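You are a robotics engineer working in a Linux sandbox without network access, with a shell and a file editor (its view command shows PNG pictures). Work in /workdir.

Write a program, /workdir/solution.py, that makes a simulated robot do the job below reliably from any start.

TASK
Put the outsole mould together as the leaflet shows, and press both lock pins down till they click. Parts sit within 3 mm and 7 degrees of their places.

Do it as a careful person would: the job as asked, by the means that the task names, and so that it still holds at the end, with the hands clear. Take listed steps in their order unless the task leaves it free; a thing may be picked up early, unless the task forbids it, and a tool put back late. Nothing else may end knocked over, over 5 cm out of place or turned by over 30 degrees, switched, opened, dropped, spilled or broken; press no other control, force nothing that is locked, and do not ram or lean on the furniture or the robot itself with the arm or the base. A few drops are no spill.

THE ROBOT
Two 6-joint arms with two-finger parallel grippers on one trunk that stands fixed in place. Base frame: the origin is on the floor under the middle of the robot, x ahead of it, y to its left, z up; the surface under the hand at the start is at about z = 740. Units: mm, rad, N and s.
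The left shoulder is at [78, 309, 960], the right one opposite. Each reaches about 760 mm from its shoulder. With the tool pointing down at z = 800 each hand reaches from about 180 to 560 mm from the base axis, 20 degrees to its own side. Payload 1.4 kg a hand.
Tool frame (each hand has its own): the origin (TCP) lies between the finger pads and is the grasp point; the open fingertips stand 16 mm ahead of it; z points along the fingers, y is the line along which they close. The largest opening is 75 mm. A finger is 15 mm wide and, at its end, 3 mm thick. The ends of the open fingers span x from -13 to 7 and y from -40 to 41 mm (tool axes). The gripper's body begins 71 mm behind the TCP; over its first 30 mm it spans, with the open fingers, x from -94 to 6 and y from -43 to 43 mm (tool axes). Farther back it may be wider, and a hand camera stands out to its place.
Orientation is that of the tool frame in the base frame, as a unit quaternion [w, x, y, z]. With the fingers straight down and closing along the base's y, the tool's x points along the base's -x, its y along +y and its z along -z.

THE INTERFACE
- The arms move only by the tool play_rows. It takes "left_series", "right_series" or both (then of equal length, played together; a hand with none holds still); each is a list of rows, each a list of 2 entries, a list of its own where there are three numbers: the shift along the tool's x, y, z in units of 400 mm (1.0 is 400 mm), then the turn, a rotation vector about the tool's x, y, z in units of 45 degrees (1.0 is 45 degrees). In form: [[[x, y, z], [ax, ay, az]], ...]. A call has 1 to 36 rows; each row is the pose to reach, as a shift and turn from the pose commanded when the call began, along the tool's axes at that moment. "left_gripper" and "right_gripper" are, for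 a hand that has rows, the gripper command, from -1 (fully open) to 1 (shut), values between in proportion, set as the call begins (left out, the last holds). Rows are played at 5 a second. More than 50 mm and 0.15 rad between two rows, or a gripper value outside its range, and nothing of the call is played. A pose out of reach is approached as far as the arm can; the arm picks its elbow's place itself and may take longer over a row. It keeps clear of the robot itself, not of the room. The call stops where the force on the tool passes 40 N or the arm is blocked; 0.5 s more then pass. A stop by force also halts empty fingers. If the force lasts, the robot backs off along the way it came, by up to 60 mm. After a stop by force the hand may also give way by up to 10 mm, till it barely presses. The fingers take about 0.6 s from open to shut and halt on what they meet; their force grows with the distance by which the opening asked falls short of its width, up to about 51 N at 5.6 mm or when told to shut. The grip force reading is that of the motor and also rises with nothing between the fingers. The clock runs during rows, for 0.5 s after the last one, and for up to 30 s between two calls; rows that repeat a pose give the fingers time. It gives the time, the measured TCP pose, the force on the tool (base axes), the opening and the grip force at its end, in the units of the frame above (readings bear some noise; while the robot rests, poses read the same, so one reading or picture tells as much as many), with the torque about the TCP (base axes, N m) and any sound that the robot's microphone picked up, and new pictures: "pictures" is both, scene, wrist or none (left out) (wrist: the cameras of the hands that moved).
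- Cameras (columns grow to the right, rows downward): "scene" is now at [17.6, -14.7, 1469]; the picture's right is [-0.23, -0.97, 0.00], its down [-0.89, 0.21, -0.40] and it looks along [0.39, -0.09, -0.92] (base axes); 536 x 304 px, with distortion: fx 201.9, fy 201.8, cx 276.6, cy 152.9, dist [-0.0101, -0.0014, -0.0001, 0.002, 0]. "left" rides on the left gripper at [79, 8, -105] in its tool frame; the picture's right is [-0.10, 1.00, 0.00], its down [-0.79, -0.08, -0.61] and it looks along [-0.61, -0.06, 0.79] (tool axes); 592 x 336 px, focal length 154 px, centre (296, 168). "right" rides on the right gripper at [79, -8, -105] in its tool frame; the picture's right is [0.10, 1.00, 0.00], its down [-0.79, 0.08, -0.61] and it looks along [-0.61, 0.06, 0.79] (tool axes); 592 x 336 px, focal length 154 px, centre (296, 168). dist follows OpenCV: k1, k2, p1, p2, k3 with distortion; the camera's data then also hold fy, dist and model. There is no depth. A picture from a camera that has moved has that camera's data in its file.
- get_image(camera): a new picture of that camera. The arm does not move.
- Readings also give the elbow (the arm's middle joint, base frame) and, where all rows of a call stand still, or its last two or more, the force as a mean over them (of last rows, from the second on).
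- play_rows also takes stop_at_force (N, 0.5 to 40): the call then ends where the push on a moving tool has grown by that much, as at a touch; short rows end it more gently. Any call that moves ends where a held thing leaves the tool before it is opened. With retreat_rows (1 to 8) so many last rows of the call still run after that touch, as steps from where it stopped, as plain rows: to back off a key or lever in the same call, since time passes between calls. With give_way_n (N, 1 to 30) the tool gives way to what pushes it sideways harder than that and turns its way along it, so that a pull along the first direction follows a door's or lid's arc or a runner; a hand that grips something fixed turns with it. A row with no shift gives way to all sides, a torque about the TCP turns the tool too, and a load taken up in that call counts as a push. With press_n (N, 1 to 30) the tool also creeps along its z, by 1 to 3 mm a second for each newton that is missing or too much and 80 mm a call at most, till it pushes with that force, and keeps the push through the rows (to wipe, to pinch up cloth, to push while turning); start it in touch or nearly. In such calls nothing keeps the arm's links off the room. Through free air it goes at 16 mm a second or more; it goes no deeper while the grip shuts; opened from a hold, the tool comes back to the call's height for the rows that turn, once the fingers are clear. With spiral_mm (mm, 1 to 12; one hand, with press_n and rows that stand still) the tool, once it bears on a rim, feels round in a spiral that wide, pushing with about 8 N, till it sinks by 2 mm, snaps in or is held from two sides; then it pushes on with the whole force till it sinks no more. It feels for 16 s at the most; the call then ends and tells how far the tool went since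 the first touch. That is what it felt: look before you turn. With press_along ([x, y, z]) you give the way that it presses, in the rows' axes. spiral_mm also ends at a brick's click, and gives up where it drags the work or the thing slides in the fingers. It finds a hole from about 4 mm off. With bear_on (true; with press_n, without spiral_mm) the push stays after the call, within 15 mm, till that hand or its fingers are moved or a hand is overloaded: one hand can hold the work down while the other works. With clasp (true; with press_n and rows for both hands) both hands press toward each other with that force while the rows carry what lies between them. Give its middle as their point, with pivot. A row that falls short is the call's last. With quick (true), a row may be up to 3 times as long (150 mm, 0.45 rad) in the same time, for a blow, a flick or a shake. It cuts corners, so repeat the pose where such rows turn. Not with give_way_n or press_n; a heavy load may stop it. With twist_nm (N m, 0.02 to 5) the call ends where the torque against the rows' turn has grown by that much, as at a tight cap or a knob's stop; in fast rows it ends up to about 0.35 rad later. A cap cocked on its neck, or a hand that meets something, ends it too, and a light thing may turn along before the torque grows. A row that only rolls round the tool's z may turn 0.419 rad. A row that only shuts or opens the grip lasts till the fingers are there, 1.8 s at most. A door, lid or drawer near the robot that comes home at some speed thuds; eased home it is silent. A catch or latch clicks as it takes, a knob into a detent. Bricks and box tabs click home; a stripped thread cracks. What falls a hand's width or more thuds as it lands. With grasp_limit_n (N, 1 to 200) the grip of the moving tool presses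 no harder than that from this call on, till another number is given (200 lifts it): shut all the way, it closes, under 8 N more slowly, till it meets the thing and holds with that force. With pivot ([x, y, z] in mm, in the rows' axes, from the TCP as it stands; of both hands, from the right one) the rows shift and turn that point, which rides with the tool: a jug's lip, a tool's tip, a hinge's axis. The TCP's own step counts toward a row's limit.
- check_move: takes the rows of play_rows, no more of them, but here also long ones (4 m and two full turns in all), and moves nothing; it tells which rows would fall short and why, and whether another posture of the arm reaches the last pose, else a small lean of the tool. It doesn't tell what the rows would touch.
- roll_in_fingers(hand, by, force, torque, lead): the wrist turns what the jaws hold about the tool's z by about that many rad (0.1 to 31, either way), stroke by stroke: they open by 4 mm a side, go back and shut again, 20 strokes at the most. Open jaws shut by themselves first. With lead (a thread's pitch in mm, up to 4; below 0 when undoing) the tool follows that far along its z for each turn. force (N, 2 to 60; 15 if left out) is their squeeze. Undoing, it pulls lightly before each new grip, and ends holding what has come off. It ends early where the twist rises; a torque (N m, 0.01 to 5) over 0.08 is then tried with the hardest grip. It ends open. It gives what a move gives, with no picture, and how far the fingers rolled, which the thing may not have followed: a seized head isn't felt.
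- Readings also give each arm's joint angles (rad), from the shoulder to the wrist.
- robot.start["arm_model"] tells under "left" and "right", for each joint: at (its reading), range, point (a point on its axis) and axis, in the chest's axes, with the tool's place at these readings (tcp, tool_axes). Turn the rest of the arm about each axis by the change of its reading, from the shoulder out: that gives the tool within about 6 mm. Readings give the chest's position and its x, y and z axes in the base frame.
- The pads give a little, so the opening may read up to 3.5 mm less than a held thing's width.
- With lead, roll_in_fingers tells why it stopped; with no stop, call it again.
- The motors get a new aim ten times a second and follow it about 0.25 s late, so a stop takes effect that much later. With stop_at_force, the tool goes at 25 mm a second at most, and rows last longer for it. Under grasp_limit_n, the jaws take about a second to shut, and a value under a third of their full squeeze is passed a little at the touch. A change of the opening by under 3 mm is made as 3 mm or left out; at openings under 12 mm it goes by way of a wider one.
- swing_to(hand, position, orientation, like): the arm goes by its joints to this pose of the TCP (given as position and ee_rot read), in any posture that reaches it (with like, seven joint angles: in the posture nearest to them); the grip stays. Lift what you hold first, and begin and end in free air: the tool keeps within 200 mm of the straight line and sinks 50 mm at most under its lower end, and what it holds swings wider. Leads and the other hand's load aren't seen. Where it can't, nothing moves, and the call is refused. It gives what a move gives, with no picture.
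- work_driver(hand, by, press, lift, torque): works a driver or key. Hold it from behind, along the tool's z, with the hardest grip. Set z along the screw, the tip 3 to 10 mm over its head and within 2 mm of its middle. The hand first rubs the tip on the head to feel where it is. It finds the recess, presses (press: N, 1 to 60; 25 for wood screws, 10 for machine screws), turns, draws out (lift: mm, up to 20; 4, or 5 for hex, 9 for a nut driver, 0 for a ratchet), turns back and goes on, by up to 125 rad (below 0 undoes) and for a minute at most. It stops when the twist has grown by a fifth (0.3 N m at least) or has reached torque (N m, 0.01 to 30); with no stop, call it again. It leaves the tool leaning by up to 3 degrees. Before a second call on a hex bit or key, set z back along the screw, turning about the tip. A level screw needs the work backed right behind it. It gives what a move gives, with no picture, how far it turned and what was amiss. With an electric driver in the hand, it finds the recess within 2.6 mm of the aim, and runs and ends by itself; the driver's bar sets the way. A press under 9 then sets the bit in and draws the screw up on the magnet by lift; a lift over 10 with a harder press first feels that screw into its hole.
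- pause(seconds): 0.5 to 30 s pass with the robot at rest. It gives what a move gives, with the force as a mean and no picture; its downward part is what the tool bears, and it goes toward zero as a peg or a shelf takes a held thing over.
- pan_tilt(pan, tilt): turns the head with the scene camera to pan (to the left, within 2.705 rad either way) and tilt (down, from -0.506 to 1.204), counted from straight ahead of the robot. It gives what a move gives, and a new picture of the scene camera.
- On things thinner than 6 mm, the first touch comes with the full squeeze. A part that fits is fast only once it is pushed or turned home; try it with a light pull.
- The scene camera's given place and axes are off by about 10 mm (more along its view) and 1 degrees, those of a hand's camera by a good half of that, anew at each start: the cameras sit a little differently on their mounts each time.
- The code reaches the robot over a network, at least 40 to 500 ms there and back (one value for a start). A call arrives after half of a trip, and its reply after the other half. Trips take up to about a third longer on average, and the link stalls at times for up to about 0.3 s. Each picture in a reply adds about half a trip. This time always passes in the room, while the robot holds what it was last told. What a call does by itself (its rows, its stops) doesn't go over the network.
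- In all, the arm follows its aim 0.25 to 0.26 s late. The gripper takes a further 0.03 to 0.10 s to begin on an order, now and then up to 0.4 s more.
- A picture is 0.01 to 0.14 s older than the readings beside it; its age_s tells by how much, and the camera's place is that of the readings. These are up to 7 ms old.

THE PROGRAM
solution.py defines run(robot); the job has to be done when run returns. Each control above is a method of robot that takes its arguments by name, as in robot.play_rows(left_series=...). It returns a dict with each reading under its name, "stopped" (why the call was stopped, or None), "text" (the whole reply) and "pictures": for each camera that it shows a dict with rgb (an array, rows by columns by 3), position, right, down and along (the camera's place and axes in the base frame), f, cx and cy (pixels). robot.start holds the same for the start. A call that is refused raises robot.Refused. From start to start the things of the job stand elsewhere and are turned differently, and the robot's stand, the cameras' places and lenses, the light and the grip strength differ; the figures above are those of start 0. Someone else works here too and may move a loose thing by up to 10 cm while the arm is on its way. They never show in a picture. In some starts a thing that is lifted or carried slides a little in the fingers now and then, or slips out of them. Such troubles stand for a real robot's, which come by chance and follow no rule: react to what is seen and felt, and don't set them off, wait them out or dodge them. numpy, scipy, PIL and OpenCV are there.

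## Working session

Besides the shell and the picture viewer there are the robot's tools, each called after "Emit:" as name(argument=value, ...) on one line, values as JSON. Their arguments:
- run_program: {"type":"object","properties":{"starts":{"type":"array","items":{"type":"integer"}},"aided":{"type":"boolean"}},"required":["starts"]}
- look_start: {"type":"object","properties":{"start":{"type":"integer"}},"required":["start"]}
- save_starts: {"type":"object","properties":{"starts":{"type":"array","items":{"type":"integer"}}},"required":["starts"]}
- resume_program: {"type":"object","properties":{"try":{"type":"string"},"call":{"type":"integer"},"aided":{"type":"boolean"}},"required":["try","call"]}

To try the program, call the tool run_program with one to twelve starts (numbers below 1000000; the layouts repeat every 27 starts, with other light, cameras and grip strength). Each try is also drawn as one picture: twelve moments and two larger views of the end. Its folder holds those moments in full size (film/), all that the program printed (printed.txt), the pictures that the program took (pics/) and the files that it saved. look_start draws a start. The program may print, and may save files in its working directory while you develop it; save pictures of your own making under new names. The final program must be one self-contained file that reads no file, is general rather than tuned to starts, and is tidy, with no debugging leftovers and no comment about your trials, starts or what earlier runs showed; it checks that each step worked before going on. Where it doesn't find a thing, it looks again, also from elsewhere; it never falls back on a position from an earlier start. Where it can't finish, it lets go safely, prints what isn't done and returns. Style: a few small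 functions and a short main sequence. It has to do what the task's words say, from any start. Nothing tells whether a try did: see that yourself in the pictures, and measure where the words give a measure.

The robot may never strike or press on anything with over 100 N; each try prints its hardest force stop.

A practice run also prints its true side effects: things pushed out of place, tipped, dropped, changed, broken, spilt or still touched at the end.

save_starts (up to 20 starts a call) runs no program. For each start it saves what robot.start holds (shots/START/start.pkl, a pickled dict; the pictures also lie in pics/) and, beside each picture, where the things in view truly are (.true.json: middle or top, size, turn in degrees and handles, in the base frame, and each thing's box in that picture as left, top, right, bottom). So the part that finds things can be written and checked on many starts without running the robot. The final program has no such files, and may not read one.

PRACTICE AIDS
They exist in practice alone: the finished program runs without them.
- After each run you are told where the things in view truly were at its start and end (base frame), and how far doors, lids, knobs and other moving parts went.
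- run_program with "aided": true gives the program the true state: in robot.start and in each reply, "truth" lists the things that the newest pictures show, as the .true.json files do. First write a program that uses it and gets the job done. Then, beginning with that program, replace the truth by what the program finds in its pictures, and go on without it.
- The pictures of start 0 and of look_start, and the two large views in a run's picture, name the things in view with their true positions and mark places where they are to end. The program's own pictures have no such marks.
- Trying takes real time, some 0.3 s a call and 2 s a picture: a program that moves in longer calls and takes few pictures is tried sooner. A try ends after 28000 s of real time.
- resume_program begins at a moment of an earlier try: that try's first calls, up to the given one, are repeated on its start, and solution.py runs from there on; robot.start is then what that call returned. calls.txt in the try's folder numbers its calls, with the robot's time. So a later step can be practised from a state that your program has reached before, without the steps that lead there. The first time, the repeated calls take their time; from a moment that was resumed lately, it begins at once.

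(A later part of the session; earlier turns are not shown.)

```bash
cd /workdir; cat src/70_plan.py src/90_main.py; cat dev/hook.py dev/full.py; cat lg.sh an.py
```

```text
# ---------------------------------------------------------------- choosing a grip

FINGER_CORNERS = np.array([(7, 0, 16), (-8, 0, 16), (-12.8, 0, 13), (-42.6, 0, -34)])
HANDLES = {'heel': (0, 1), 'lid': (1,), 'lock pin': (0, 1)}
PAD = np.array([0, 0, 12])
ROD_PADS = ((1, 0, 13), (-4, 0, 12), (-1, 0, 9.5), (-7, 0, 13.5), (4, 0, 13.5))
Grips = collections.namedtuple('Grips', 'tools widths costs')
Hold = collections.namedtuple('Hold', 'cost arm grip width opening start goal seat')


def closing_lines(prism, askew):
    """Middle, heading, width and cost of the lines along which the fingers meet two opposite faces."""
    loops = [prism.outline] + [hole for hole in prism.holes if np.ptp(hole) > 30]
    starts, ends = np.vstack(loops), np.vstack([np.roll(loop, -1, 0) for loop in loops])
    moments = cv2.moments(np.float32(prism.outline))
    centre = np.array([moments['m10'], moments['m01']]) / moments['m00']
    for yaw, offset in itertools.product(np.arange(0, 180, 5) * DEG, (0, -4, 4, -10, 10, -18, 18, -26, 26)):
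        ahead, across = rot_z(yaw)[:2, :2].T
        before, after = (starts - centre) @ ahead - offset, (ends - centre) @ ahead - offset
        k = (before > 0) != (after > 0)
        points = starts[k] + (ends - starts)[k] * (before[k] / (before - after)[k])[:, None]
        slants = np.arctan((ends - starts)[k] @ across / (after - before)[k]) / DEG
        order = np.argsort(points @ across)
        for first, second in {(0, 1), (len(order) - 2, len(order) - 1), (0, len(order) - 1)} if k.any() else ():
            pair = order[[first, second]]
            middle, width = points[pair].mean(0), norm(np.diff(points[pair], axis=0))
            if np.abs(slants[pair]).max() < 16 and abs(slants[pair].mean()) < askew and width < 64:
                yield middle, yaw, width, np.square(slants[pair] / 10).sum() + norm(middle - centre) / 15


@functools.lru_cache(maxsize=None)
def grips(name):
    """All the ways to hold a part, as poses of the tool in its frame."""
    found = []
    for prism in [SHAPES[name][k] for k in HANDLES.get(name, (0,))]:
        lines = closing_lines(prism, 16 if name in PLATE_X else 3)
        lines = [((0, 0), 0, 2 * prism.outline[0, 0], 0)] if name in ROUND else lines
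        overlaps = [overlap for overlap in (6.5, 8.3, 10.5, 14, 18) if overlap < prism.top - prism.bottom - 1.5][-3:]
        for (middle, yaw, width, cost), pitch in itertools.product(lines, np.arange(-45, 56, 5) * DEG):
            for turn, overlap in itertools.product((0,) if name in ROUND else (0, math.pi), overlaps):
                axes = hand_axes(yaw + turn, pitch)
                corners = FINGER_CORNERS @ axes.T
                place = np.r_[middle - (axes @ (-1, 0, 16 - overlap / 2))[:2], prism.top - overlap - corners[:, 2].min()]
                found.append((pose(place, axes), width, cost + 15 / overlap))
        if name in ROUND:
            heights = np.arange(max((prism.bottom + prism.top) / 2, prism.top - 12), prism.bottom + 5, -12)
            for pitch, pad in itertools.product(np.arange(40, 141, 5) * DEG, ROD_PADS):
                for axes, height in itertools.product((hand_axes(0, pitch), hand_axes(0, -pitch)), heights):
                    cost = 2 + pad[2] / 5 + (SHAPES[name][0].top - height) / 30
                    found.append((pose(UP * height - axes @ pad, axes), lines[0][2], cost))
    return Grips(*(np.array(column) for column in zip(*found)))


class Site:
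    """What it costs each arm to hold a thing at one place, for each grip and each stance that it allows.

    A round part allows any turn about its axis. A lying rod may also be taken askew, as the pads swivel
    it into line. Collisions are looked for only when a stance is about to be chosen.
    """

    def __init__(self, cell, thing, where, seat=None):
        self.arms, self.grips, self.seat = cell.arms, grips(thing.name), seat
        self.obstacles, self.checked = cell.standing(but=thing) + [Thing(thing.name, where)], set()
        spins = np.arange(0, 360, 15) * DEG if thing.name in ROUND else [0]
        self.tools = np.array([where @ pose(axes=rot_z(spin)) for spin in spins]) @ self.grips.tools[:, None]
        lying = abs(where[2, 2]) < 0.3
        swivels = np.array([0, -20, 20, -40, 40] if lying and where is thing.pose else [0]) * DEG
        self.tools = np.hstack([swivelled(self.tools, swivel) for swivel in swivels])
        swivel, width = np.abs(np.repeat(swivels, len(spins))), self.grips.widths[:, None]
        self.openings = width / np.cos(swivel) + 18 * np.tan(swivel) + (6 if seat and seat.on != 'lid' else 12)
        pitch = np.arctan2(-self.tools[..., 2, 0], -self.tools[..., 2, 2]) / DEG
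        tilt = np.abs(self.tools[..., 2, 1])
        usable = (tilt < (0.55 if lying else 0.15)) & (np.abs(pitch - 5) < 62) & ((swivel == 0) | (width < 12))
        if seat and seat.name == 'lock pin':
            usable &= pitch > 0
        awkward = (pitch / 30) ** 2 + (tilt / 0.2) ** 2 + 3 * (swivel > 0) + (swivel / 0.35) ** 2
        self.costs = np.full((len(self.arms), *usable.shape), np.inf)
        for costs, arm in zip(self.costs, self.arms):
            above = raised(self.tools[usable], 10 + (seat.entry if seat else 15))
            costs[usable] = np.maximum(arm.strain(self.tools[usable]), arm.strain(above)) + awkward[usable]
        self.least = self.costs.min(2)

    def stance(self, arm, grip):
        """The thing's pose as it lies in the fingers in the best stance, and the opening that this takes."""
        best = self.costs[arm, grip].argmin()
        return self.tools[grip, best] @ inverse(self.grips.tools[grip]), self.openings[grip, best]

    def is_free(self, arm, grip):
        best = self.costs[arm, grip].argmin()
        if (grip, best) not in self.checked:
            self.checked.add((grip, best))
            tools = [raised(self.tools[grip, best], height) for height in (0, 10, 20, 35)]
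            if hand_clearance(tools, {self.openings[grip, best]}, self.obstacles) < 0:
                self.costs[:, grip, best] = np.inf
                self.least[:, grip] = self.costs[:, grip].min(1)
        return self.costs[arm, grip, best] < np.inf

    def cheapest(self, onward):
        """The free arm and grip that cost least here and onward, and that cost."""
        while True:
            costs = self.least + onward
            arm, grip = np.unravel_index(costs.argmin(), costs.shape)
            if costs[arm, grip] == np.inf or self.is_free(arm, grip):
                return arm, grip, costs[arm, grip]


def swivelled(tools, angle):
    """The tool poses turned about the upright line through their pads."""
    pads, turned = tools[..., :3, 3] + tools[..., :3, :3] @ PAD, pose(axes=rot_z(angle)) @ tools
    turned[..., :3, 3] += pads - pads @ rot_z(angle).T
    return turned


def first_hold(start, stopovers, goal):
    """The first hold on the cheapest way from start to goal by two stopovers at most, or None."""
    sites = [goal, *stopovers]
    while True:
        holding = np.array([site.least for site in sites])
        left, onward = np.r_[0, np.full(len(stopovers), np.inf)], []
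        for _ in range(3 if stopovers else 1):
            onward.append(holding + start.grips.costs + left[:, None, None])
            left = np.minimum(left, (holding + onward[-1].min(0)).min((1, 2)) + 1)
        here, holds = start, []
        for costs in reversed(onward):
            arm, grip, cost = here.cheapest(costs.min(0))
            there = sites[costs[:, arm, grip].argmin()]
            if cost == np.inf and here is start:
                return None
            if cost == np.inf or not there.is_free(arm, grip):
                break
            pick_up, opening = here.stance(arm, grip)
            holds.append(Hold(cost, start.arms[arm], start.grips.tools[grip], start.grips.widths[grip], opening,
                              pick_up, there.stance(arm, grip)[0], there.seat))
            here = there
            if here is goal:
                return holds[0]


def side_room(points, things):
    """How far the points keep from the things when seen from above, up to 25 mm."""
    flat = points * (1, 1, 0) + 8 * UP
    return min(25, *(prism.distance(moved(inverse(thing.pose), flat)).min() for thing in things for prism in thing.prisms))


def free_spots(cell, thing, rest):
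    """Poses in which the thing could be put down on the table, resting thus and with room round it."""
    for x, y, turn in itertools.product(range(-280, 281, 70), (-220, -165, -110, -40), np.arange(0, 360, 30) * DEG):
        where = pose((x, y, 0), rot_z(turn)) @ rest
        corners = moved(where, thing.corners)
        if turn and thing.name in ROUND and rest[2, 2] > 0.5 or corners[:, 1].min() < -255:
            continue
        if side_room(corners, cell.standing(thing)) > 19:
            yield where


def shifts(cell, thing):
    """The shifts that take a part past its neighbours; first those after which it is easiest to pick up."""
    def room(shift):
        return side_room(moved(thing.pose, thing.corners) + shift, cell.standing(thing))

    def cost(shift):
        where = pose(shift) @ thing.pose
        reach = min(norm((moved(where, thing.middle) - arm.root()[:3, 3])[:2]) for arm in cell.arms)
        return min(Site(cell, thing, where).cheapest(0)[2], 30) + max(reach - 560, 0) / 3 - room(shift)

    ways = [rot_z(turn) @ (60, 0, 0) for turn in np.arange(0, 360, 20) * DEG]
    return sorted((shift for shift in ways if thing.pose[1, 3] + shift[1] > -230
                   and min(room(shift * share) for share in (0.3, 0.6, 1)) > 0), key=cost)


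def best_stroke(cell, thing):
    """The arm, the shift, and the first and last pose of the tool for dragging a part.

    A rod would roll from under the fingertips, so they reach over it, at its thinnest part if they can.
    """
    rod = thing.name in ROUND and thing.pose[2, 2] < 0.5
    for shift in shifts(cell, thing):
        options = []
        for rank, prism in enumerate(thing.prisms[::-1] if rod else thing.prisms):
            corners = moved(thing.pose, corner_points([prism]))
            tip = corners[corners[:, 2] > corners[:, 2].max() - 0.5].mean(0) - 10 * rod * unit(shift)
            for arm, turn, pitch, rise, roll in itertools.product(cell.arms, range(-20, 21, 10), range(0, 66, 5), (0, 12), (-90, 90)):
                axes = [hand_axes(arm.bearing(tip) + turn * DEG, lean * DEG) @ rot_z(roll * DEG)
                        for lean in (pitch, pitch - rise / 2, pitch - rise)]
                tools = np.array([pose(tip + shift * k / 2 - axes[k] @ (0, 0, 16), axes[k]) for k in range(3)])
                strain = arm.strain(np.array([raised(tools[0], 25), *tools])).max()
                options.append((strain + pitch / 10 + rise / 10 + 5 * rank, arm, tools))
        for cost, arm, tools in sorted(options, key=lambda option: option[0]):
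            if (cost < np.inf and hand_clearance(raised(tools, -3), {0}, cell.standing(thing)) > 0
                    and hand_clearance([raised(tools[0], 4)], {0}, [thing]) > 0):
                return arm, shift, tools[0], tools[2]
    raise Trouble(f'no hand can reach the {thing.name}')


# ---------------------------------------------------------------- the job

LOCKS = [seat for seat in SEATS if seat.name == 'lock pin']


def assemble(cell):
    cell.get_ready()
    for seat in SEATS:
        cell.fit(seat)
    cell.mend()
    for seat in LOCKS:
        cell.lock(seat)
    cell.mend()


def run(robot):
    cell = Fitter(robot)
    try:
        assemble(cell)
    except Trouble as trouble:
        unfitted = [seat.name for seat in SEATS if seat not in cell.fitted]
        print(f'Not finished, as {trouble}. Not in place: {", ".join(unfitted) or "nothing"}. '
              f'Lock pins not pressed home: {len(LOCKS) - len(cell.locked)}.')
        with contextlib.suppress(Trouble):
            cell.recover()
    with contextlib.suppress(Trouble):
        cell.park(cell.arm)


# ======== development harness
import builtins, pickle, sys, time, traceback
np.set_printoptions(precision=2, suppress=True, linewidth=200)
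_out = open('out.txt', 'w')
LOG = []
import re
def dbg(*a): builtins.print(f'[{len(LOG)}]', re.sub(r'(?<=[\[ ]) +','',' '.join(map(str,a))), file=_out, flush=True)
KEYS=set()
class Tap:
    def __init__(s, robot): s._r = robot; s.start = robot.start; s.Refused = robot.Refused; s.last = robot.start
    def __getattr__(s, name):
        f = getattr(s._r, name)
        def call(**kw):
            try: o = f(**kw)
            except s.Refused as e:
                LOG.append((name, kw, {'refused': str(e)})); dbg('REFUSED', name, e); raise
            LOG.append((name, kw, o)); s.last = o
            if o.get('stopped'): dbg('STOPPED', o['stopped'][:150])
            for line in o['text'].split('\n'):
                if name!='check_move' and re.search('heard|reach',line): dbg('SOUND',line[:150])
            return o
        return call
NAMES={'heel tread plate':'heel','arch tread plate':'arch','ball tread plate':'ball','toe tread plate':'toe','size stamp':'stamp','heel filler':'filler','mould frame':'frame','mould lid':'lid','guide pin':'guide pin','air vent':'vent','pouring bush':'bush','lock pin':'lock pin'}
TAP=[]
def all_truth():
    for o in [TAP[0].start]+[l[2] for l in LOG]:
        t=o.get('truth') or []
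        yield from (t['things'] if isinstance(t,dict) else t)
BASE=[]
def base_centre():
    if BASE: return BASE[0]
    for t in all_truth():
        if t['name']=='pouring bush': return np.array([t['centre'][0]+104,t['centre'][1]-324.7,740])
def truth_of(thing):
    B=base_centre(); m=moved(thing.where(),thing.middle)
    if B is None: return ''
    t=TAP[0].last.get('truth') or []
    c=[(rot_z(90*DEG)@(t['centre']-B),t) for t in (t['things'] if isinstance(t,dict) else t) if NAMES.get(t['name'])==thing.name]
    if not c: return ''
    p,t=min(c,key=lambda x:norm(x[0]-m)); return f"true err {np.round(m-p,1)} yaw {t['yaw']+90:.0f} tilt {t['tilt']}"
def show(thing):
    w=thing.where(); return f"{thing.name} {np.round(w[:3,3],1)} yaw {heading(w)/DEG:.1f} up {np.round(w[:2,2]/DEG,1)} {truth_of(thing)}"
def drawview(world,view,things,scale=2,gain=1.2):
    im=cv2.resize(np.clip(view.rgb[...,::-1]*gain,0,255).astype(np.uint8),None,fx=scale,fy=scale,interpolation=cv2.INTER_CUBIC)
    for t in things:
        rows,tones=world.visible_edges(view,t) if t.prisms[0].tone else ([],0)
        if t.name=='leaflet':
            for x,y in view.pixels(moved(t.pose,t.corners[len(t.corners)//2:])): cv2.circle(im,(int(x*scale),int(y*scale)),1,(255,0,0),-1)
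        if not len(rows): continue
        px=view.pixels(rows[:,0]); r,n,o,c,s=world.measure(view,t,world.covariance,0)
        for (x,y),oo,cc in zip(px,o,c):
            cv2.circle(im,(int(((x+.5)*scale-.5)*16),int(((y+.5)*scale-.5)*16)),12,(0,255,0) if cc>.3 and abs(oo)<1 else (0,0,255),-1,cv2.LINE_AA,4)
    return im
def wrap(cls,name):
    def deco(f):
        old=getattr(cls,name); setattr(cls,name,lambda s,*a,**k:f(old,s,*a,**k))
    return deco
@wrap(Cell,'look')
def _(old,s,arm,*a,**k):
    E={k:x.copy() for k,x in arm.errors.items()}; v=old(s,arm,*a,**k); E,arm.errors=arm.errors,E; T=arm.tool(); arm.errors=E; e=twist_between(T,arm.tool())
    dbg('look',arm.name[0],np.round(arm.tool()[:3,3]),'inn',np.round(e[:3],1),' '.join(f'{t.name[:3]}{g*100:.0f}' for t,g in v.shares.items() if g>=0),f'q3 {arm.angles[2]:.1f} |',rel(arm) if arm.load else rel(arm.other) if arm.other.load else '')
    cv2.imwrite(f'o{len(LOG):04d}.jpg',drawview(s,v,s.things)); return v
@wrap(Cell,'recognise')
def _(old,s,view,names,spot,radius,*x):
    o2=s.observe; R=[]
    def obs(v,th,*a,**k): g=o2(v,th,*a,**k); R.append(f'{th[0].name}@{heading(th[0].pose)/DEG:.0f}:{g[0][0]:.2f}'); return g
    s.observe=obs
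    try: n,w=old(s,view,names,spot,radius,*x)
    finally: del s.observe
    dbg('  recognise',np.round(spot),' '.join(sorted(R,key=lambda r:-float(r.split(':')[1]))[:3]),'->',n and show(Thing(n,w))); return n,w
SNAP={}
@wrap(Cell,'picture')
def _(old,s,arm):
    v=old(s,arm)
    SNAP[len(LOG)]=dict(arm=arm.name,cov=np.float32(s.covariance),things=[(t.name,t.pose.copy(),t.holder and t.holder.name) for t in s.things],
        arms={a.name:dict(errors={k:e.copy() for k,e in a.errors.items()},angles=a.angles,direction=a.direction,width=a.width,table_hue=a.table_hue,table_light=getattr(a,'table_light',None)) for a in s.arms})
    return v
_init=Trouble.__init__
def _tinit(s,*a): _init(s,*a); dbg('TROUBLE',*a)
Trouble.__init__=_tinit
def rel(arm):
    t=arm.load
    return f"{t.name} {np.round(t.where()[:3,3],1)} up {np.round(t.where()[:2,2]/DEG,1)} yaw {heading(t.where())/DEG:.1f} {truth_of(t).split(' yaw')[0][5:]}" if t else f"T {np.round(arm.tool()[:3,3],1)}"
WATCH=[]
def watch():
    t=TAP[0].last.get('truth') or []; B=base_centre(); out=''
    for x in (t['things'] if isinstance(t,dict) else t) if WATCH else ():
        n=NAMES.get(x['name']); p=rot_z(90*DEG)@(x['centre']-B)
        if n in('vent','guide pin','lock pin') and p[2]>30 and abs(p[1])<40 and p[0]*WATCH[0]>0 and abs(p[0])<150:
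            out+=f"{n[0].upper()}({p[0]:.0f},{p[1]:.0f},{p[2]-30*(n=='lock pin'):.0f})t{x['tilt']}"+(f"y{x['yaw']:.0f} " if n=='vent' else ' ')
    return out
def force(arm): return np.round(rot_z(90*DEG)@TAP[0].last[arm.name+'_wrist_force'],1)
@wrap(Arm,'glide')
def _(old,s,tool,*a,**k):
    r=old(s,tool,*a,**k); e=twist_between(tool,s.tool()); dbg('  glide err',np.round(e[:3],1),np.round(e[3:]/DEG,1),'F',force(s),rel(s)); return r
@wrap(Arm,'grip')
def _(old,s,w,**k):
    T=s.tool(); r=old(s,w,**k); dbg('  grip',round(w,1),'moved',np.round(s.tool()[:3,3]-T[:3,3],1),'w',s.width,rel(s),'leads',np.int32(s.leads.ravel()*1000)); return r
@wrap(Arm,'squeeze')
def _(old,s):
    T=s.tool(); old(s); dbg('  grip 0 moved',np.round(s.tool()[:3,3]-T[:3,3],1),'w',s.width,rel(s))
CHUNK=[0]
@wrap(Arm,'urge')
def _(old,s,steps,*a,**k):
    if CHUNK[0]:
        def play(aims,**kk):
            del s.play
            for i in range(0,len(aims),CHUNK[0]):
                r=s.play(aims[i:i+CHUNK[0]],**kk); dbg('     .',i+CHUNK[0],'F',force(s),rel(s))
            return r
        s.play=play
    r=old(s,steps,*a,**k)
    if QUIET[0]: QUIET.append('%.1f,%.1f,%.0f'%(*(s.load.where()-steps[-1][0]@s.load.pose)[:2,3],s.load.where()[2,3])+(f'F{norm(steps[-1][1]):.1f}' if norm(steps[-1][1])>.5 else '')); return r
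    e=twist_between(steps[-1][0],s.tool()); dbg('  urge  lag',np.round(e[:3],1),np.round(e[3:]/DEG,1),'F',force(s),rel(s),watch()); return r
KIN=[]
@wrap(Arm,'read')
def _(old,s,r):
    old(s,r); KIN.append((len(LOG),s.name,getattr(s,'aim',s.angles).copy(),s.angles.copy(),np.r_[r[s.name+'_wrist_force'],r[s.name+'_torque']],r.get(s.name+'_mean force'),r['t']))
def pitch_of(T): return round(math.atan2(-T[2,0],-T[2,2])/DEG)
def desc(h): return '-' if not h else f'{h.arm.name[0]} c{h.cost:.1f} w{h.width:.0f} p{pitch_of(h.start@h.grip)}/{pitch_of(h.goal@h.grip)} y{heading(-h.start@h.grip)/DEG:.0f}/{heading(-h.goal@h.grip)/DEG:.0f}'
def state(s):
    return dict(v2=1,cov=s.covariance.copy(),things=[(t.name,t.pose.copy(),t.holder and t.holder.name) for t in s.things],arm=s.arm.name,missing=list(s.missing),fallen=set(s.fallen),origin=s.origin,base=base_centre(),
      locked=[SEATS.index(k) for k in s.locked],fitted=[(SEATS.index(k),s.things.index(t)) for k,t in s.fitted.items()],
      arms={a.name:{k:v for k,v in pickle.loads(pickle.dumps({k:v for k,v in a.__dict__.items() if k not in('robot','load','other')})).items()} for a in s.arms})
def restore(robot,S):
    c=Fitter(robot); A={a.name:a for a in c.arms}
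    for t in list(c.things): c.remove(t)
    for name,where,h in S['things']:
        t=c.add(name,where.copy(),np.zeros(6)); t.holder=A.get(h)
        if h: A[h].load=t
    c.locked={SEATS[i] for i in S.get('locked',())}; c.origin=S.get('origin')
    c.base=c.things[0]; c.covariance=S['cov']; c.arm=A[S['arm']]; c.missing=S['missing']; c.fallen=S.get('fallen',set()); BASE.extend([S['base']] if S.get('base') is not None else []); c.fitted={SEATS[i if 'v2' in S else {10:11,11:12,12:10}.get(i,i)]:c.things[j] for i,j in S['fitted']}
    for h,d in S['arms'].items(): A[h].__dict__.update(d)
    if not c.named('robot'): c.add('robot',c.arms[0].root()@inverse(c.arms[0].shoulder),np.zeros(6))
    return c
CHECK={}
@wrap(Fitter,'fit')
def _(old,s,seat):
    CHECK[SEATS.index(seat)]=(len(LOG),state(s)); dbg('=====',SEATS.index(seat),seat.name,'t',TAP[0].last['t']); old(s,seat); dbg('===== done',show(s.fitted[seat]))
@wrap(Fitter,'plan')
def _(old,s,thing,seat):
    t0=time.time(); h=old(s,thing,seat)
    if not h: dbg('== no plan',show(thing)); return h
    dbg('== plan',show(thing),'|',desc(h),f'o{h.opening:.0f} tilt{(h.start@h.grip)[2,1]:.2f}','->',h.seat and h.seat.name,np.round(h.goal[:3,3]),f'{time.time()-t0:.1f}s'); return h
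@wrap(Fitter,'feel_in')
def _(old,s,arm,seat,goal,way,lean,aside,w):
    dbg('== feel',seat.name,np.round(way[:2],1),round(lean/DEG),aside,'goal',np.round(s.place_of(seat)[:3,3],1)); old(s,arm,seat,goal,way,lean,aside,w)
@wrap(Fitter,'sink')
def _(old,s,*a):
    r=old(s,*a); dbg('== sunk',r,np.round(a[0].load.where()[:3,3]-a[2][:3,3],1),truth_of(a[0].load)); return r
@wrap(Fitter,'check_load')
def _(old,s,arm,*a):
    p=arm.load.pose.copy(); old(s,arm,*a); e=twist_between(p,arm.load.pose)
    if norm(e[:3])>1.5 or norm(e[3:])>2*DEG: dbg('== slid',np.round(e[:3],1),np.round(e[3:]/DEG,1),rel(arm))
@wrap(Fitter,'drag')
def _(old,s,thing):
    CHECK['drag',len(LOG)]=(len(LOG),state(s)); dbg('== drag',show(thing)); old(s,thing); dbg('== dragged',show(thing))
@wrap(Fitter,'recover')
def _(old,s):
    dbg('== recover',s.arm.width); old(s)
@wrap(Fitter,'press')
def _(old,s,pin):
    CHECK['press',len(s.locked)]=(len(LOG),state(s)); WATCH[:]=[pin.pose[0,3]]; dbg('== press',show(pin)); r=old(s,pin); dbg('== pressed',r,show(pin),watch()); WATCH[:]=[]; return r
@wrap(Fitter,'is_seated')
def _(old,s,thing,seat):
    r=old(s,thing,seat); dbg('== seated',r,show(thing)); return r
real_run=run
@wrap(Fitter,'steer')
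def _(old,s,arm,*a):
    old(s,arm,*a); dbg('== steered',rel(arm),watch())
@wrap(Fitter,'thread')
def _(old,s,arm,seat,stance):
    WATCH[:]=[seat.place[0]]; CHECK['thread',SEATS.index(seat)]=(len(LOG),state(s)); dbg('== thread')
    try: old(s,arm,seat,stance); dbg('== caught',rel(arm),watch())
    finally: WATCH[:]=[]
QUIET=[0]
@wrap(Arm,'creep')
def _(old,s,tool,push,tol):
    n=len(LOG); QUIET[:]=[1]
    try: r=old(s,tool,push,tol)
    finally: trace=QUIET[1:]; QUIET[:]=[0]
    dbg('  creep',len(LOG)-n,np.round(-r,1),rel(s),watch(),' '.join(trace)); return r
@wrap(Fitter,'watch')
def _(old,s,arm):
    old(s,arm); dbg('== watch',[(np.round(w.tool()[:3,3]),round(w.gap(w.angles)),round(norm((w.tool()@w.mount())[:3,3]-arm.load.where()[:3,3])),round(math.acos(abs(w.tool()[:3,1]@arm.tool()[:3,1]))/DEG),pitch_of(w.tool())) for w in s.watchers])
@wrap(Fitter,'mend')
def _(old,s):
    CHECK['mend',len(s.locked)]=(len(LOG),state(s)); dbg('===== mend'); old(s)
def run(robot):
    tap = Tap(robot)
    TAP.append(tap)
    try: main(tap)
    except Exception:
        dbg(traceback.format_exc()[-700:]); builtins.print(traceback.format_exc()[-150:])
    finally: pickle.dump((dict(robot.start), LOG), open('log.pkl', 'wb')); pickle.dump(SNAP,open('snap.pkl','wb')); pickle.dump(KIN,open('kin.pkl','wb')); pickle.dump(CHECK,open('check.pkl','wb'))
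main=real_run
#!/bin/bash
# lg.sh run from to [pattern to drop]
awk -v a=$2 -v b=$3 -F'[][]' '$2>=a && $2<=b' /workdir/runs/$1/out.txt | grep -vE "${4:-glide err}" | sed -E 's/ leads \[.*//; s/ (lid|rac|fra|ven|bus|gui|loc)[0-9]+\b/&/g' | cut -c1-${W:-190}
import sys,re
for run in sys.argv[1:]:
    print('##',run); cur=None; out=[]; n0=0
    for l in open(f'/workdir/runs/{run}/out.txt'):
        m=re.match(r'\[(\d+)\] (.*)',l)
        if not m: out.append(l.strip()[:100]); continue
        n,t=int(m[1]),m[2]
        if t.startswith('===== done'):
            e=re.search(r'err \[(.*?)\].*tilt (\d+)',t); continue
        if t.startswith('====='): out.append(f"\n{n}:{re.sub(r' t [0-9.]+','',t[6:])}")
        elif t.startswith('== plan'):
            h=re.search(r'\| (\w) c([\d.]+) w(\d+) p(\S+).*-> (\w+)',t); out.append(f'{h[1]}c{float(h[2]):.0f}w{h[3]}p{h[4]}'+('>T' if h[5]=='None' else ''))
        elif t.startswith('== sunk'): out.append('ok' if 'True' in t else f'x@{n}')
        elif t.startswith('== seated False'): out.append(f'UNSEATED@{n}')
        elif t.startswith('== slid'): out.append(f'slid@{n}')
        elif t.startswith('TROUBLE'): out.append(f'<{n} {t[8:60]}>')
        elif t.startswith('== drag '): out.append(f'DRAG@{n}')
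        elif t.startswith('STOPPED'): out.append(f'STOP@{n}')
        elif t.startswith('== catch'): out.append(f'catch@{n}')
        elif t.startswith('== caught'): out.append(re.sub(r'.*\] (?=[GVL])','',t))
        elif t.startswith('== pressed'): out.append(f'pressed@{n} '+t.split()[2]+' '+re.sub(r'.*tilt \d+','',t))
        elif t.startswith('SOUND heard'): out.append(f'({t[13:30]})')
    print(' '.join(out).replace(' \n',' | '))
```

```bash
cd /workdir; cat src/10_geometry.py src/20_shapes.py
```

```text
"""Assembles the outsole mould as its leaflet shows and presses both lock pins home.

All places are in the mould's frame: the origin lies on the table under the middle of the base,
x runs from heel to toe, y away from the robot and z up. Units are mm and rad.

The hand cameras are the only measure of place. Known shapes are fitted to the edges in every
picture, and one Kalman filter keeps both the parts' poses and the errors of each arm.
"""
import collections
import contextlib
import functools
import itertools
import math

import cv2
import numpy as np
from scipy.interpolate import CubicSpline
from scipy.spatial.transform import Rotation

DEG = math.pi / 180
UP = np.array([0.0, 0.0, 1.0])
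norm = np.linalg.norm


class Trouble(Exception):
    """A step did not work."""


# ---------------------------------------------------------------- geometry

def rot_x(a):
    c, s = math.cos(a), math.sin(a)
    return np.array([[1, 0, 0], [0, c, -s], [0, s, c]])


def rot_y(a):
    c, s = math.cos(a), math.sin(a)
    return np.array([[c, 0, s], [0, 1, 0], [-s, 0, c]])


def rot_z(a):
    c, s = math.cos(a), math.sin(a)
    return np.array([[c, -s, 0], [s, c, 0], [0, 0, 1]])


def rotation(vector):
    return cv2.Rodrigues(np.array(vector, float))[0]


def rotation_vector(matrix):
    return Rotation.from_matrix(matrix).as_rotvec()


def pose(place=(0, 0, 0), axes=np.eye(3)):
    matrix = np.eye(4)
    matrix[:3, :3], matrix[:3, 3] = axes, place
    return matrix


def inverse(matrix):
    return pose(-matrix[:3, :3].T @ matrix[:3, 3], matrix[:3, :3].T)


def moved(matrix, points):
    return np.asarray(points) @ matrix[:3, :3].T + matrix[:3, 3]


def nudged(matrix, twist):
    """The pose shifted by twist[:3] and turned about its own origin by twist[3:]."""
    return pose(matrix[:3, 3] + twist[:3], rotation(twist[3:]) @ matrix[:3, :3])


def twist_between(start, end):
    return np.r_[end[:3, 3] - start[:3, 3], rotation_vector(end[:3, :3] @ start[:3, :3].T)]


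def carried_twist(frame, other):
    """The matrix that gives the twist of another frame which rides on the first."""
    matrix = np.eye(6)
    matrix[:3, 3:] = np.cross(np.eye(3), other[:3, 3] - frame[:3, 3]).T
    return matrix


def raised(matrix, height):
    return pose(UP * height) @ matrix


def heading(matrix, axis=0):
    return math.atan2(matrix[1, axis], matrix[0, axis])


def wrapped(angle):
    return (angle + math.pi) % (2 * math.pi) - math.pi


def unit(vectors):
    return vectors / np.maximum(norm(vectors, axis=-1, keepdims=True), 1e-9)


def hand_axes(yaw, pitch):
    """Fingers down, closing level, and leaning by pitch towards the heading yaw."""
    return rot_z(yaw) @ rot_y(-pitch) @ np.diag([-1.0, 1.0, -1.0])


# ---------------------------------------------------------------- arm kinematics

JOINTS = [(rot_z, 2, (20, 0, 0)), (rot_y, 1, (0, 0, 264)), (rot_y, 1, (245, 0, 60)),
          (rot_y, 1, (74, 0, 0)), (rot_z, 2, (35.3, 0, 0)), (rot_x, 0, (131, 0, -44))]
FLANGE = rot_y(90 * DEG)
JOINT_LOW = np.array([-1.5, -0.3, -1.15, -1.535, -1.535, -2.059])
JOINT_HIGH = np.array([1.5, 2.059, 1.483, 1.535, 1.535, 2.059])


def chain(angles):
    """The tool's pose from the shoulder, and each joint's axis and a point on it."""
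    place, axes, pivots, spindles = np.zeros(3), np.eye(3), [], []
    for angle, (turn, axis, link) in zip(angles, JOINTS):
        pivots.append(place)
        spindles.append(axes[:, axis])
        axes = axes @ turn(angle)
        place = place + axes @ link
    return pose(place, axes @ FLANGE), np.array(spindles), np.array(pivots)


def jacobian(angles):
    tool, spindles, pivots = chain(angles)
    return np.vstack([np.cross(spindles, tool[:3, 3] - pivots).T, spindles.T])


def joint_angles(tools):
    """The joint angles for tool poses given from the shoulder; the arm is stretched if they are too far."""
    x, y, up = np.moveaxis(tools[..., :3, 3] - tools[..., :3, :3] @ (44, 0, 166.3), -1, 0)
    swing, axes = np.arctan2(y, x), tools[..., :3, :3] @ FLANGE.T
    cos, sin = np.cos(swing)[..., None], np.sin(swing)[..., None]
    ahead, across = cos * axes[..., 0, :] + sin * axes[..., 1, :], cos * axes[..., 1, :] - sin * axes[..., 0, :]
    dip = np.arctan2(-axes[..., 2, 0], ahead[..., 0])
    out, up = np.hypot(x, y) - 20 - 74 * np.cos(dip), up + 74 * np.sin(dip)
    forearm = math.hypot(245, 60)
    cosine = (out ** 2 + up ** 2 - 264 ** 2 - forearm ** 2) / (2 * 264 * forearm)
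    bend = np.arccos(np.clip(cosine, -1, 1))
    shoulder = np.arctan2(out, up) - np.arctan2(forearm * np.sin(bend), 264 + forearm * cosine)
    elbow = bend - math.atan2(245, 60)
    return np.stack([swing, shoulder, elbow, dip - shoulder - elbow, np.arcsin(np.clip(across[..., 0], -1, 1)),
                     np.arctan2(-across[..., 2], across[..., 1])], -1)


def gravity_torques(angles):
    """Roughly what the arm's own weight asks of each joint, in N m."""
    tool, spindles, pivots = chain(angles)
    centres = np.vstack([(pivots[1:4] + pivots[2:5]) / 2, pivots[4], moved(tool, (-35, 0, -90))])
    weights = np.array([14.4, 9.6, 4.6, 3.9, 7.8])[:, None] * -UP / 1000
    return np.array([0] + [np.cross(centres[j - 1:] - pivots[j], weights[j - 1:]).sum(0) @ spindles[j]
                           for j in range(1, 6)])


# ---------------------------------------------------------------- shapes

def circle(radius, x=0.0, y=0.0):
    angles = np.linspace(0, 2 * math.pi, int(12 + 1.5 * radius), endpoint=False)
    radius /= math.cos(angles[1] / 2)
    return np.c_[x + radius * np.cos(angles), y + radius * np.sin(angles)]


def rectangle(length, width, x=0.0, y=0.0):
    return np.array([[-1, -1], [1, -1], [1, 1], [-1, 1]]) * (length / 2, width / 2) + (x, y)


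def subdivided(outline, step):
    ends = np.roll(outline, -1, 0)
    return np.vstack([np.linspace(a, b, int(norm(b - a) / step) + 1, endpoint=False)
                      for a, b in zip(outline, ends)])


class Prism:
    """An upright slab: a counter-clockwise outline with holes, between two heights.

    tone names its colour, and shows tells whether its whole silhouette or only its top stands out.
    """

    def __init__(self, outline, bottom, top, tone, holes=(), shows='silhouette'):
        self.outline = subdivided(outline, 5)
        self.holes = [subdivided(hole[::-1], 5) for hole in holes]
        self.bottom, self.top, self.tone, self.shows = bottom, top, tone, shows
        self.corner = outline.min(0) - 4
        solid = np.zeros(np.ceil((outline.max(0) + 4 - self.corner) * 4).astype(int)[::-1], np.uint8)
        loops = [np.round((loop - self.corner) * 64).astype(np.int32) for loop in [outline, *holes]]
        cv2.fillPoly(solid, loops, 1, shift=4)
        self.volume = solid.sum() / 16 * (top - bottom)
        self.field = (cv2.distanceTransform(1 - solid, cv2.DIST_L2, 5)
                      - cv2.distanceTransform(solid, cv2.DIST_L2, 5)) / 4

    def distance(self, points):
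        """How far the points lie outside the slab; below zero inside it."""
        cells = (points[..., :2] - self.corner) * 4
        inside = np.clip(cells, 0, np.array(self.field.shape[::-1]) - 1)
        column, row = np.moveaxis(np.round(inside).astype(int), -1, 0)
        beside = self.field[row, column] + norm(cells - inside, axis=-1) / 4
        over = np.maximum(points[..., 2] - self.top, self.bottom - points[..., 2])
        return np.where(np.minimum(beside, over) > 0, np.hypot(beside, over), np.maximum(beside, over))

    def hides(self, points, eye):
        """Which of the points this slab hides from the eye."""
        rays = eye - points
        low = np.r_[self.outline.min(0), self.bottom]
        high = np.r_[self.outline.max(0), self.top]
        crossings = (np.array([low, high])[:, None] - points) / np.where(np.abs(rays) < 1e-6, 1e-6, rays)
        enter, leave = np.maximum(crossings.min(0).max(1), 0), np.minimum(crossings.max(0).min(1), 1)
        hidden = enter < leave
        steps = np.linspace(enter[hidden], leave[hidden], 14)[1:-1, :, None]
        hidden[hidden] = (self.distance(points[hidden] + steps * rays[hidden]) < -0.7).any(0)
        return hidden

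    def edges(self, eye):
        """Points on the edges that the eye may see, with each edge's direction and outer side."""
        found = []
        for loop in [self.outline] + self.holes * int(eye[2] > self.top):
            ends = np.roll(loop, -1, 0)
            middles, along = (loop + ends) / 2, np.c_[unit(ends - loop), np.zeros(len(loop))]
            outward = np.cross(along, UP)
            facing = ((eye[:2] - middles) * outward[:, :2]).sum(1) > 0
            top = np.hstack([middles, np.full((len(loop), 1), self.top), along, outward])
            if loop is not self.outline:
                found.append(np.c_[top, np.ones(len(top))])
                continue
            if self.shows == 'top':
                rim = top[np.full(len(top), eye[2] > self.top)]
            else:
                top[:, 8] = 1
                bottom = np.hstack([middles, np.full((len(loop), 1), self.bottom), along, outward - UP])
                corners = np.flatnonzero(facing != np.roll(facing, 1))
                sides = [[*loop[k], z, *UP, *(outward[k] + outward[k - 1])] for k in corners
                         for z in np.arange(self.bottom + 1.5, self.top - 1, 3)]
                rim = np.vstack([top[facing != (eye[2] > self.top)], bottom[facing != (eye[2] < self.bottom)],
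                                 np.reshape(sides, (-1, 9))])
            found.append(np.c_[rim, np.zeros(len(rim))])
        return np.vstack(found)


def corner_points(prisms):
    return np.vstack([np.c_[prism.outline, np.full(len(prism.outline), z)]
                      for prism in prisms for z in (prism.bottom, prism.top)])


SOLE = np.array([
    (-75.8, 0), (-74.5, -7.5), (-70, -14.7), (-61.7, -20), (-50, -22.2), (-35, -21.8), (-20, -21.2),
    (-5, -22.3), (10, -25.8), (25, -29.7), (38, -30.8), (50, -30), (60, -27), (70, -19), (74.7, -10.8),
    (75.8, -3.3), (74.7, 4), (70, 13), (60, 22), (50, 27), (40, 29.5), (30, 30.3), (18.3, 29.7),
    (5, 27.3), (-10, 24.3), (-25, 23), (-35, 22.4), (-45, 22.6), (-55, 21.8), (-63.3, 18.8), (-70, 14.2),
    (-74.2, 7.5)])


def sole(grown):
    """The pocket's outline, grown by a margin."""
    loop = np.vstack([SOLE, SOLE[0]])
    lengths = np.r_[0, np.cumsum(norm(np.diff(loop, axis=0), axis=1))]
    curve = CubicSpline(lengths, loop, bc_type='periodic')
    steps = np.linspace(0, lengths[-1], 110, endpoint=False)
    return curve(steps) + grown * unit(curve(steps, 1))[:, ::-1] * (1, -1)


def cut(outline, start, end):
    """The part of an outline between two values of x."""
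    for limit, side in ((start, 1), (end, -1)):
        kept = []
        for a, b in zip(outline, np.roll(outline, -1, 0)):
            if side * (a[0] - limit) >= 0:
                kept.append(a)
            if (a[0] - limit) * (b[0] - limit) < 0:
                kept.append(a + (b - a) * (limit - a[0]) / (b[0] - a[0]))
        outline = np.array(kept)
    return outline


def eared_sole():
    """The outline of frame and lid: the sole with an ear for the pins at each end."""
    rim, ear = sole(7.4), 12.6
    angles = np.linspace(-90, 90, 11) * DEG
    tip = np.c_[120 + ear * np.cos(angles), ear * np.sin(angles)]
    near = cut(rim[:, ::-1], -99, -ear)[:, ::-1]
    far = cut(rim[:, ::-1], ear, 99)[:, ::-1]
    near, far = np.roll(near, -near[:, 0].argmin(), 0), np.roll(far, -far[:, 0].argmax(), 0)
    return np.vstack([near, tip, far, -tip])


BASE_TOP, POCKET_FLOOR, LID_TOP, RACK_TOP = 28, 23, 58, 34
GUIDE_X, LOCK_X, STAMP_X, BUSH_X, VENT_X = 94.8, 119.9, -10.8, -36.5, (-66.8, 58)
PLATE_X = {'heel': (-75, -30.2), 'arch': (-29.3, 7.3), 'ball': (8.2, 41.6), 'toe': (42.5, 75)}
RACK_SEATS = {'vent': (-129, -95), 'bush': (-55,), 'guide pin': (79, 119)}


def plate(name, holes=()):
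    outline = cut(sole(-0.9), *PLATE_X[name])
    return Prism(outline - (np.mean(PLATE_X[name]), 0), 0, 14, 'green', holes)


PIN_HOLES = [circle(radius, side * x) for radius, x in ((5, GUIDE_X), (4, LOCK_X)) for side in (-1, 1)]
LID_HOLES = [circle(5.3, BUSH_X)] + [circle(3.6, x) for x in VENT_X]
SHAPES = {
    'base': [Prism(rectangle(300, 120), POCKET_FLOOR, BASE_TOP, 'pale', PIN_HOLES + [sole(0)], 'top'),
             Prism(rectangle(300, 120), 0, POCKET_FLOOR, None, PIN_HOLES + [circle(6.3, STAMP_X)])],
    'stamp': [Prism(circle(5.6), 0, 21, 'yellow')],
    'heel': [plate('heel'), Prism(circle(2.4), 16, 24, None), Prism(circle(5), 14, 16, None)],
    'arch': [plate('arch', [circle(6.8)])],
    'ball': [plate('ball')],
    'toe': [plate('toe')],
    'filler': [Prism(circle(12), 0, 10, 'brown', [circle(3.2)])],
    'frame': [Prism(eared_sole(), 0, 22, 'pale', PIN_HOLES + [sole(0)], 'top')],
    'lid': [Prism(eared_sole(), 0, 8, 'pale', PIN_HOLES + LID_HOLES, 'top'),
            Prism(rectangle(36, 12.5, 4.2), 8, 30, 'dark')],
    'rack': [Prism(rectangle(300, 36), 0, RACK_TOP, 'brown', [circle(4, -9), circle(4, 37)])],
    'leaflet foot': [Prism(rectangle(425, 16, y=8), 0, 0.1, 'paper', shows='top')],
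    'leaflet': [Prism(rectangle(430, 290, y=145), -150, 0, None)],
    'robot': [Prism(rectangle(40, 1100, x=148), 0, 1000, None)],
    'next workplace': [Prism(rectangle(200, 600), 0, 45, None)],
    'guide pin': [Prism(circle(4.9), 0, 55, 'steel')],
    'vent': [Prism(circle(6.5), 7, 19.5, 'copper'), Prism(circle(3.1), 0.5, 7, 'copper')],
    'bush': [Prism(circle(12), 7, 25.5, 'yellow'), Prism(circle(4.8), 0.5, 7, 'yellow')],
    'lock pin': [Prism(circle(10), 45, 60, 'red'), Prism(circle(3.4), 2, 45, 'steel')],
}
SHAPES['stocked rack'] = SHAPES['rack'] + [Prism(circle(12, *RACK_SEATS['bush']), RACK_TOP, RACK_TOP + 18.5, 'yellow')]
ROUND = ('stamp', 'filler', 'guide pin', 'vent', 'bush', 'lock pin')


def rests(name):
    """The ways in which a part may lie on the table, with its most telling prism over the origin."""
    prisms = SHAPES[name]
    radius = prisms[0].outline[0, 0]
    lying = pose((-(prisms[0].bottom + prisms[0].top) / 2, 0, radius), rot_y(90 * DEG))
    return [pose()] * (name not in ('lock pin',)) + [lying] * (name in ROUND and name != 'filler')
```

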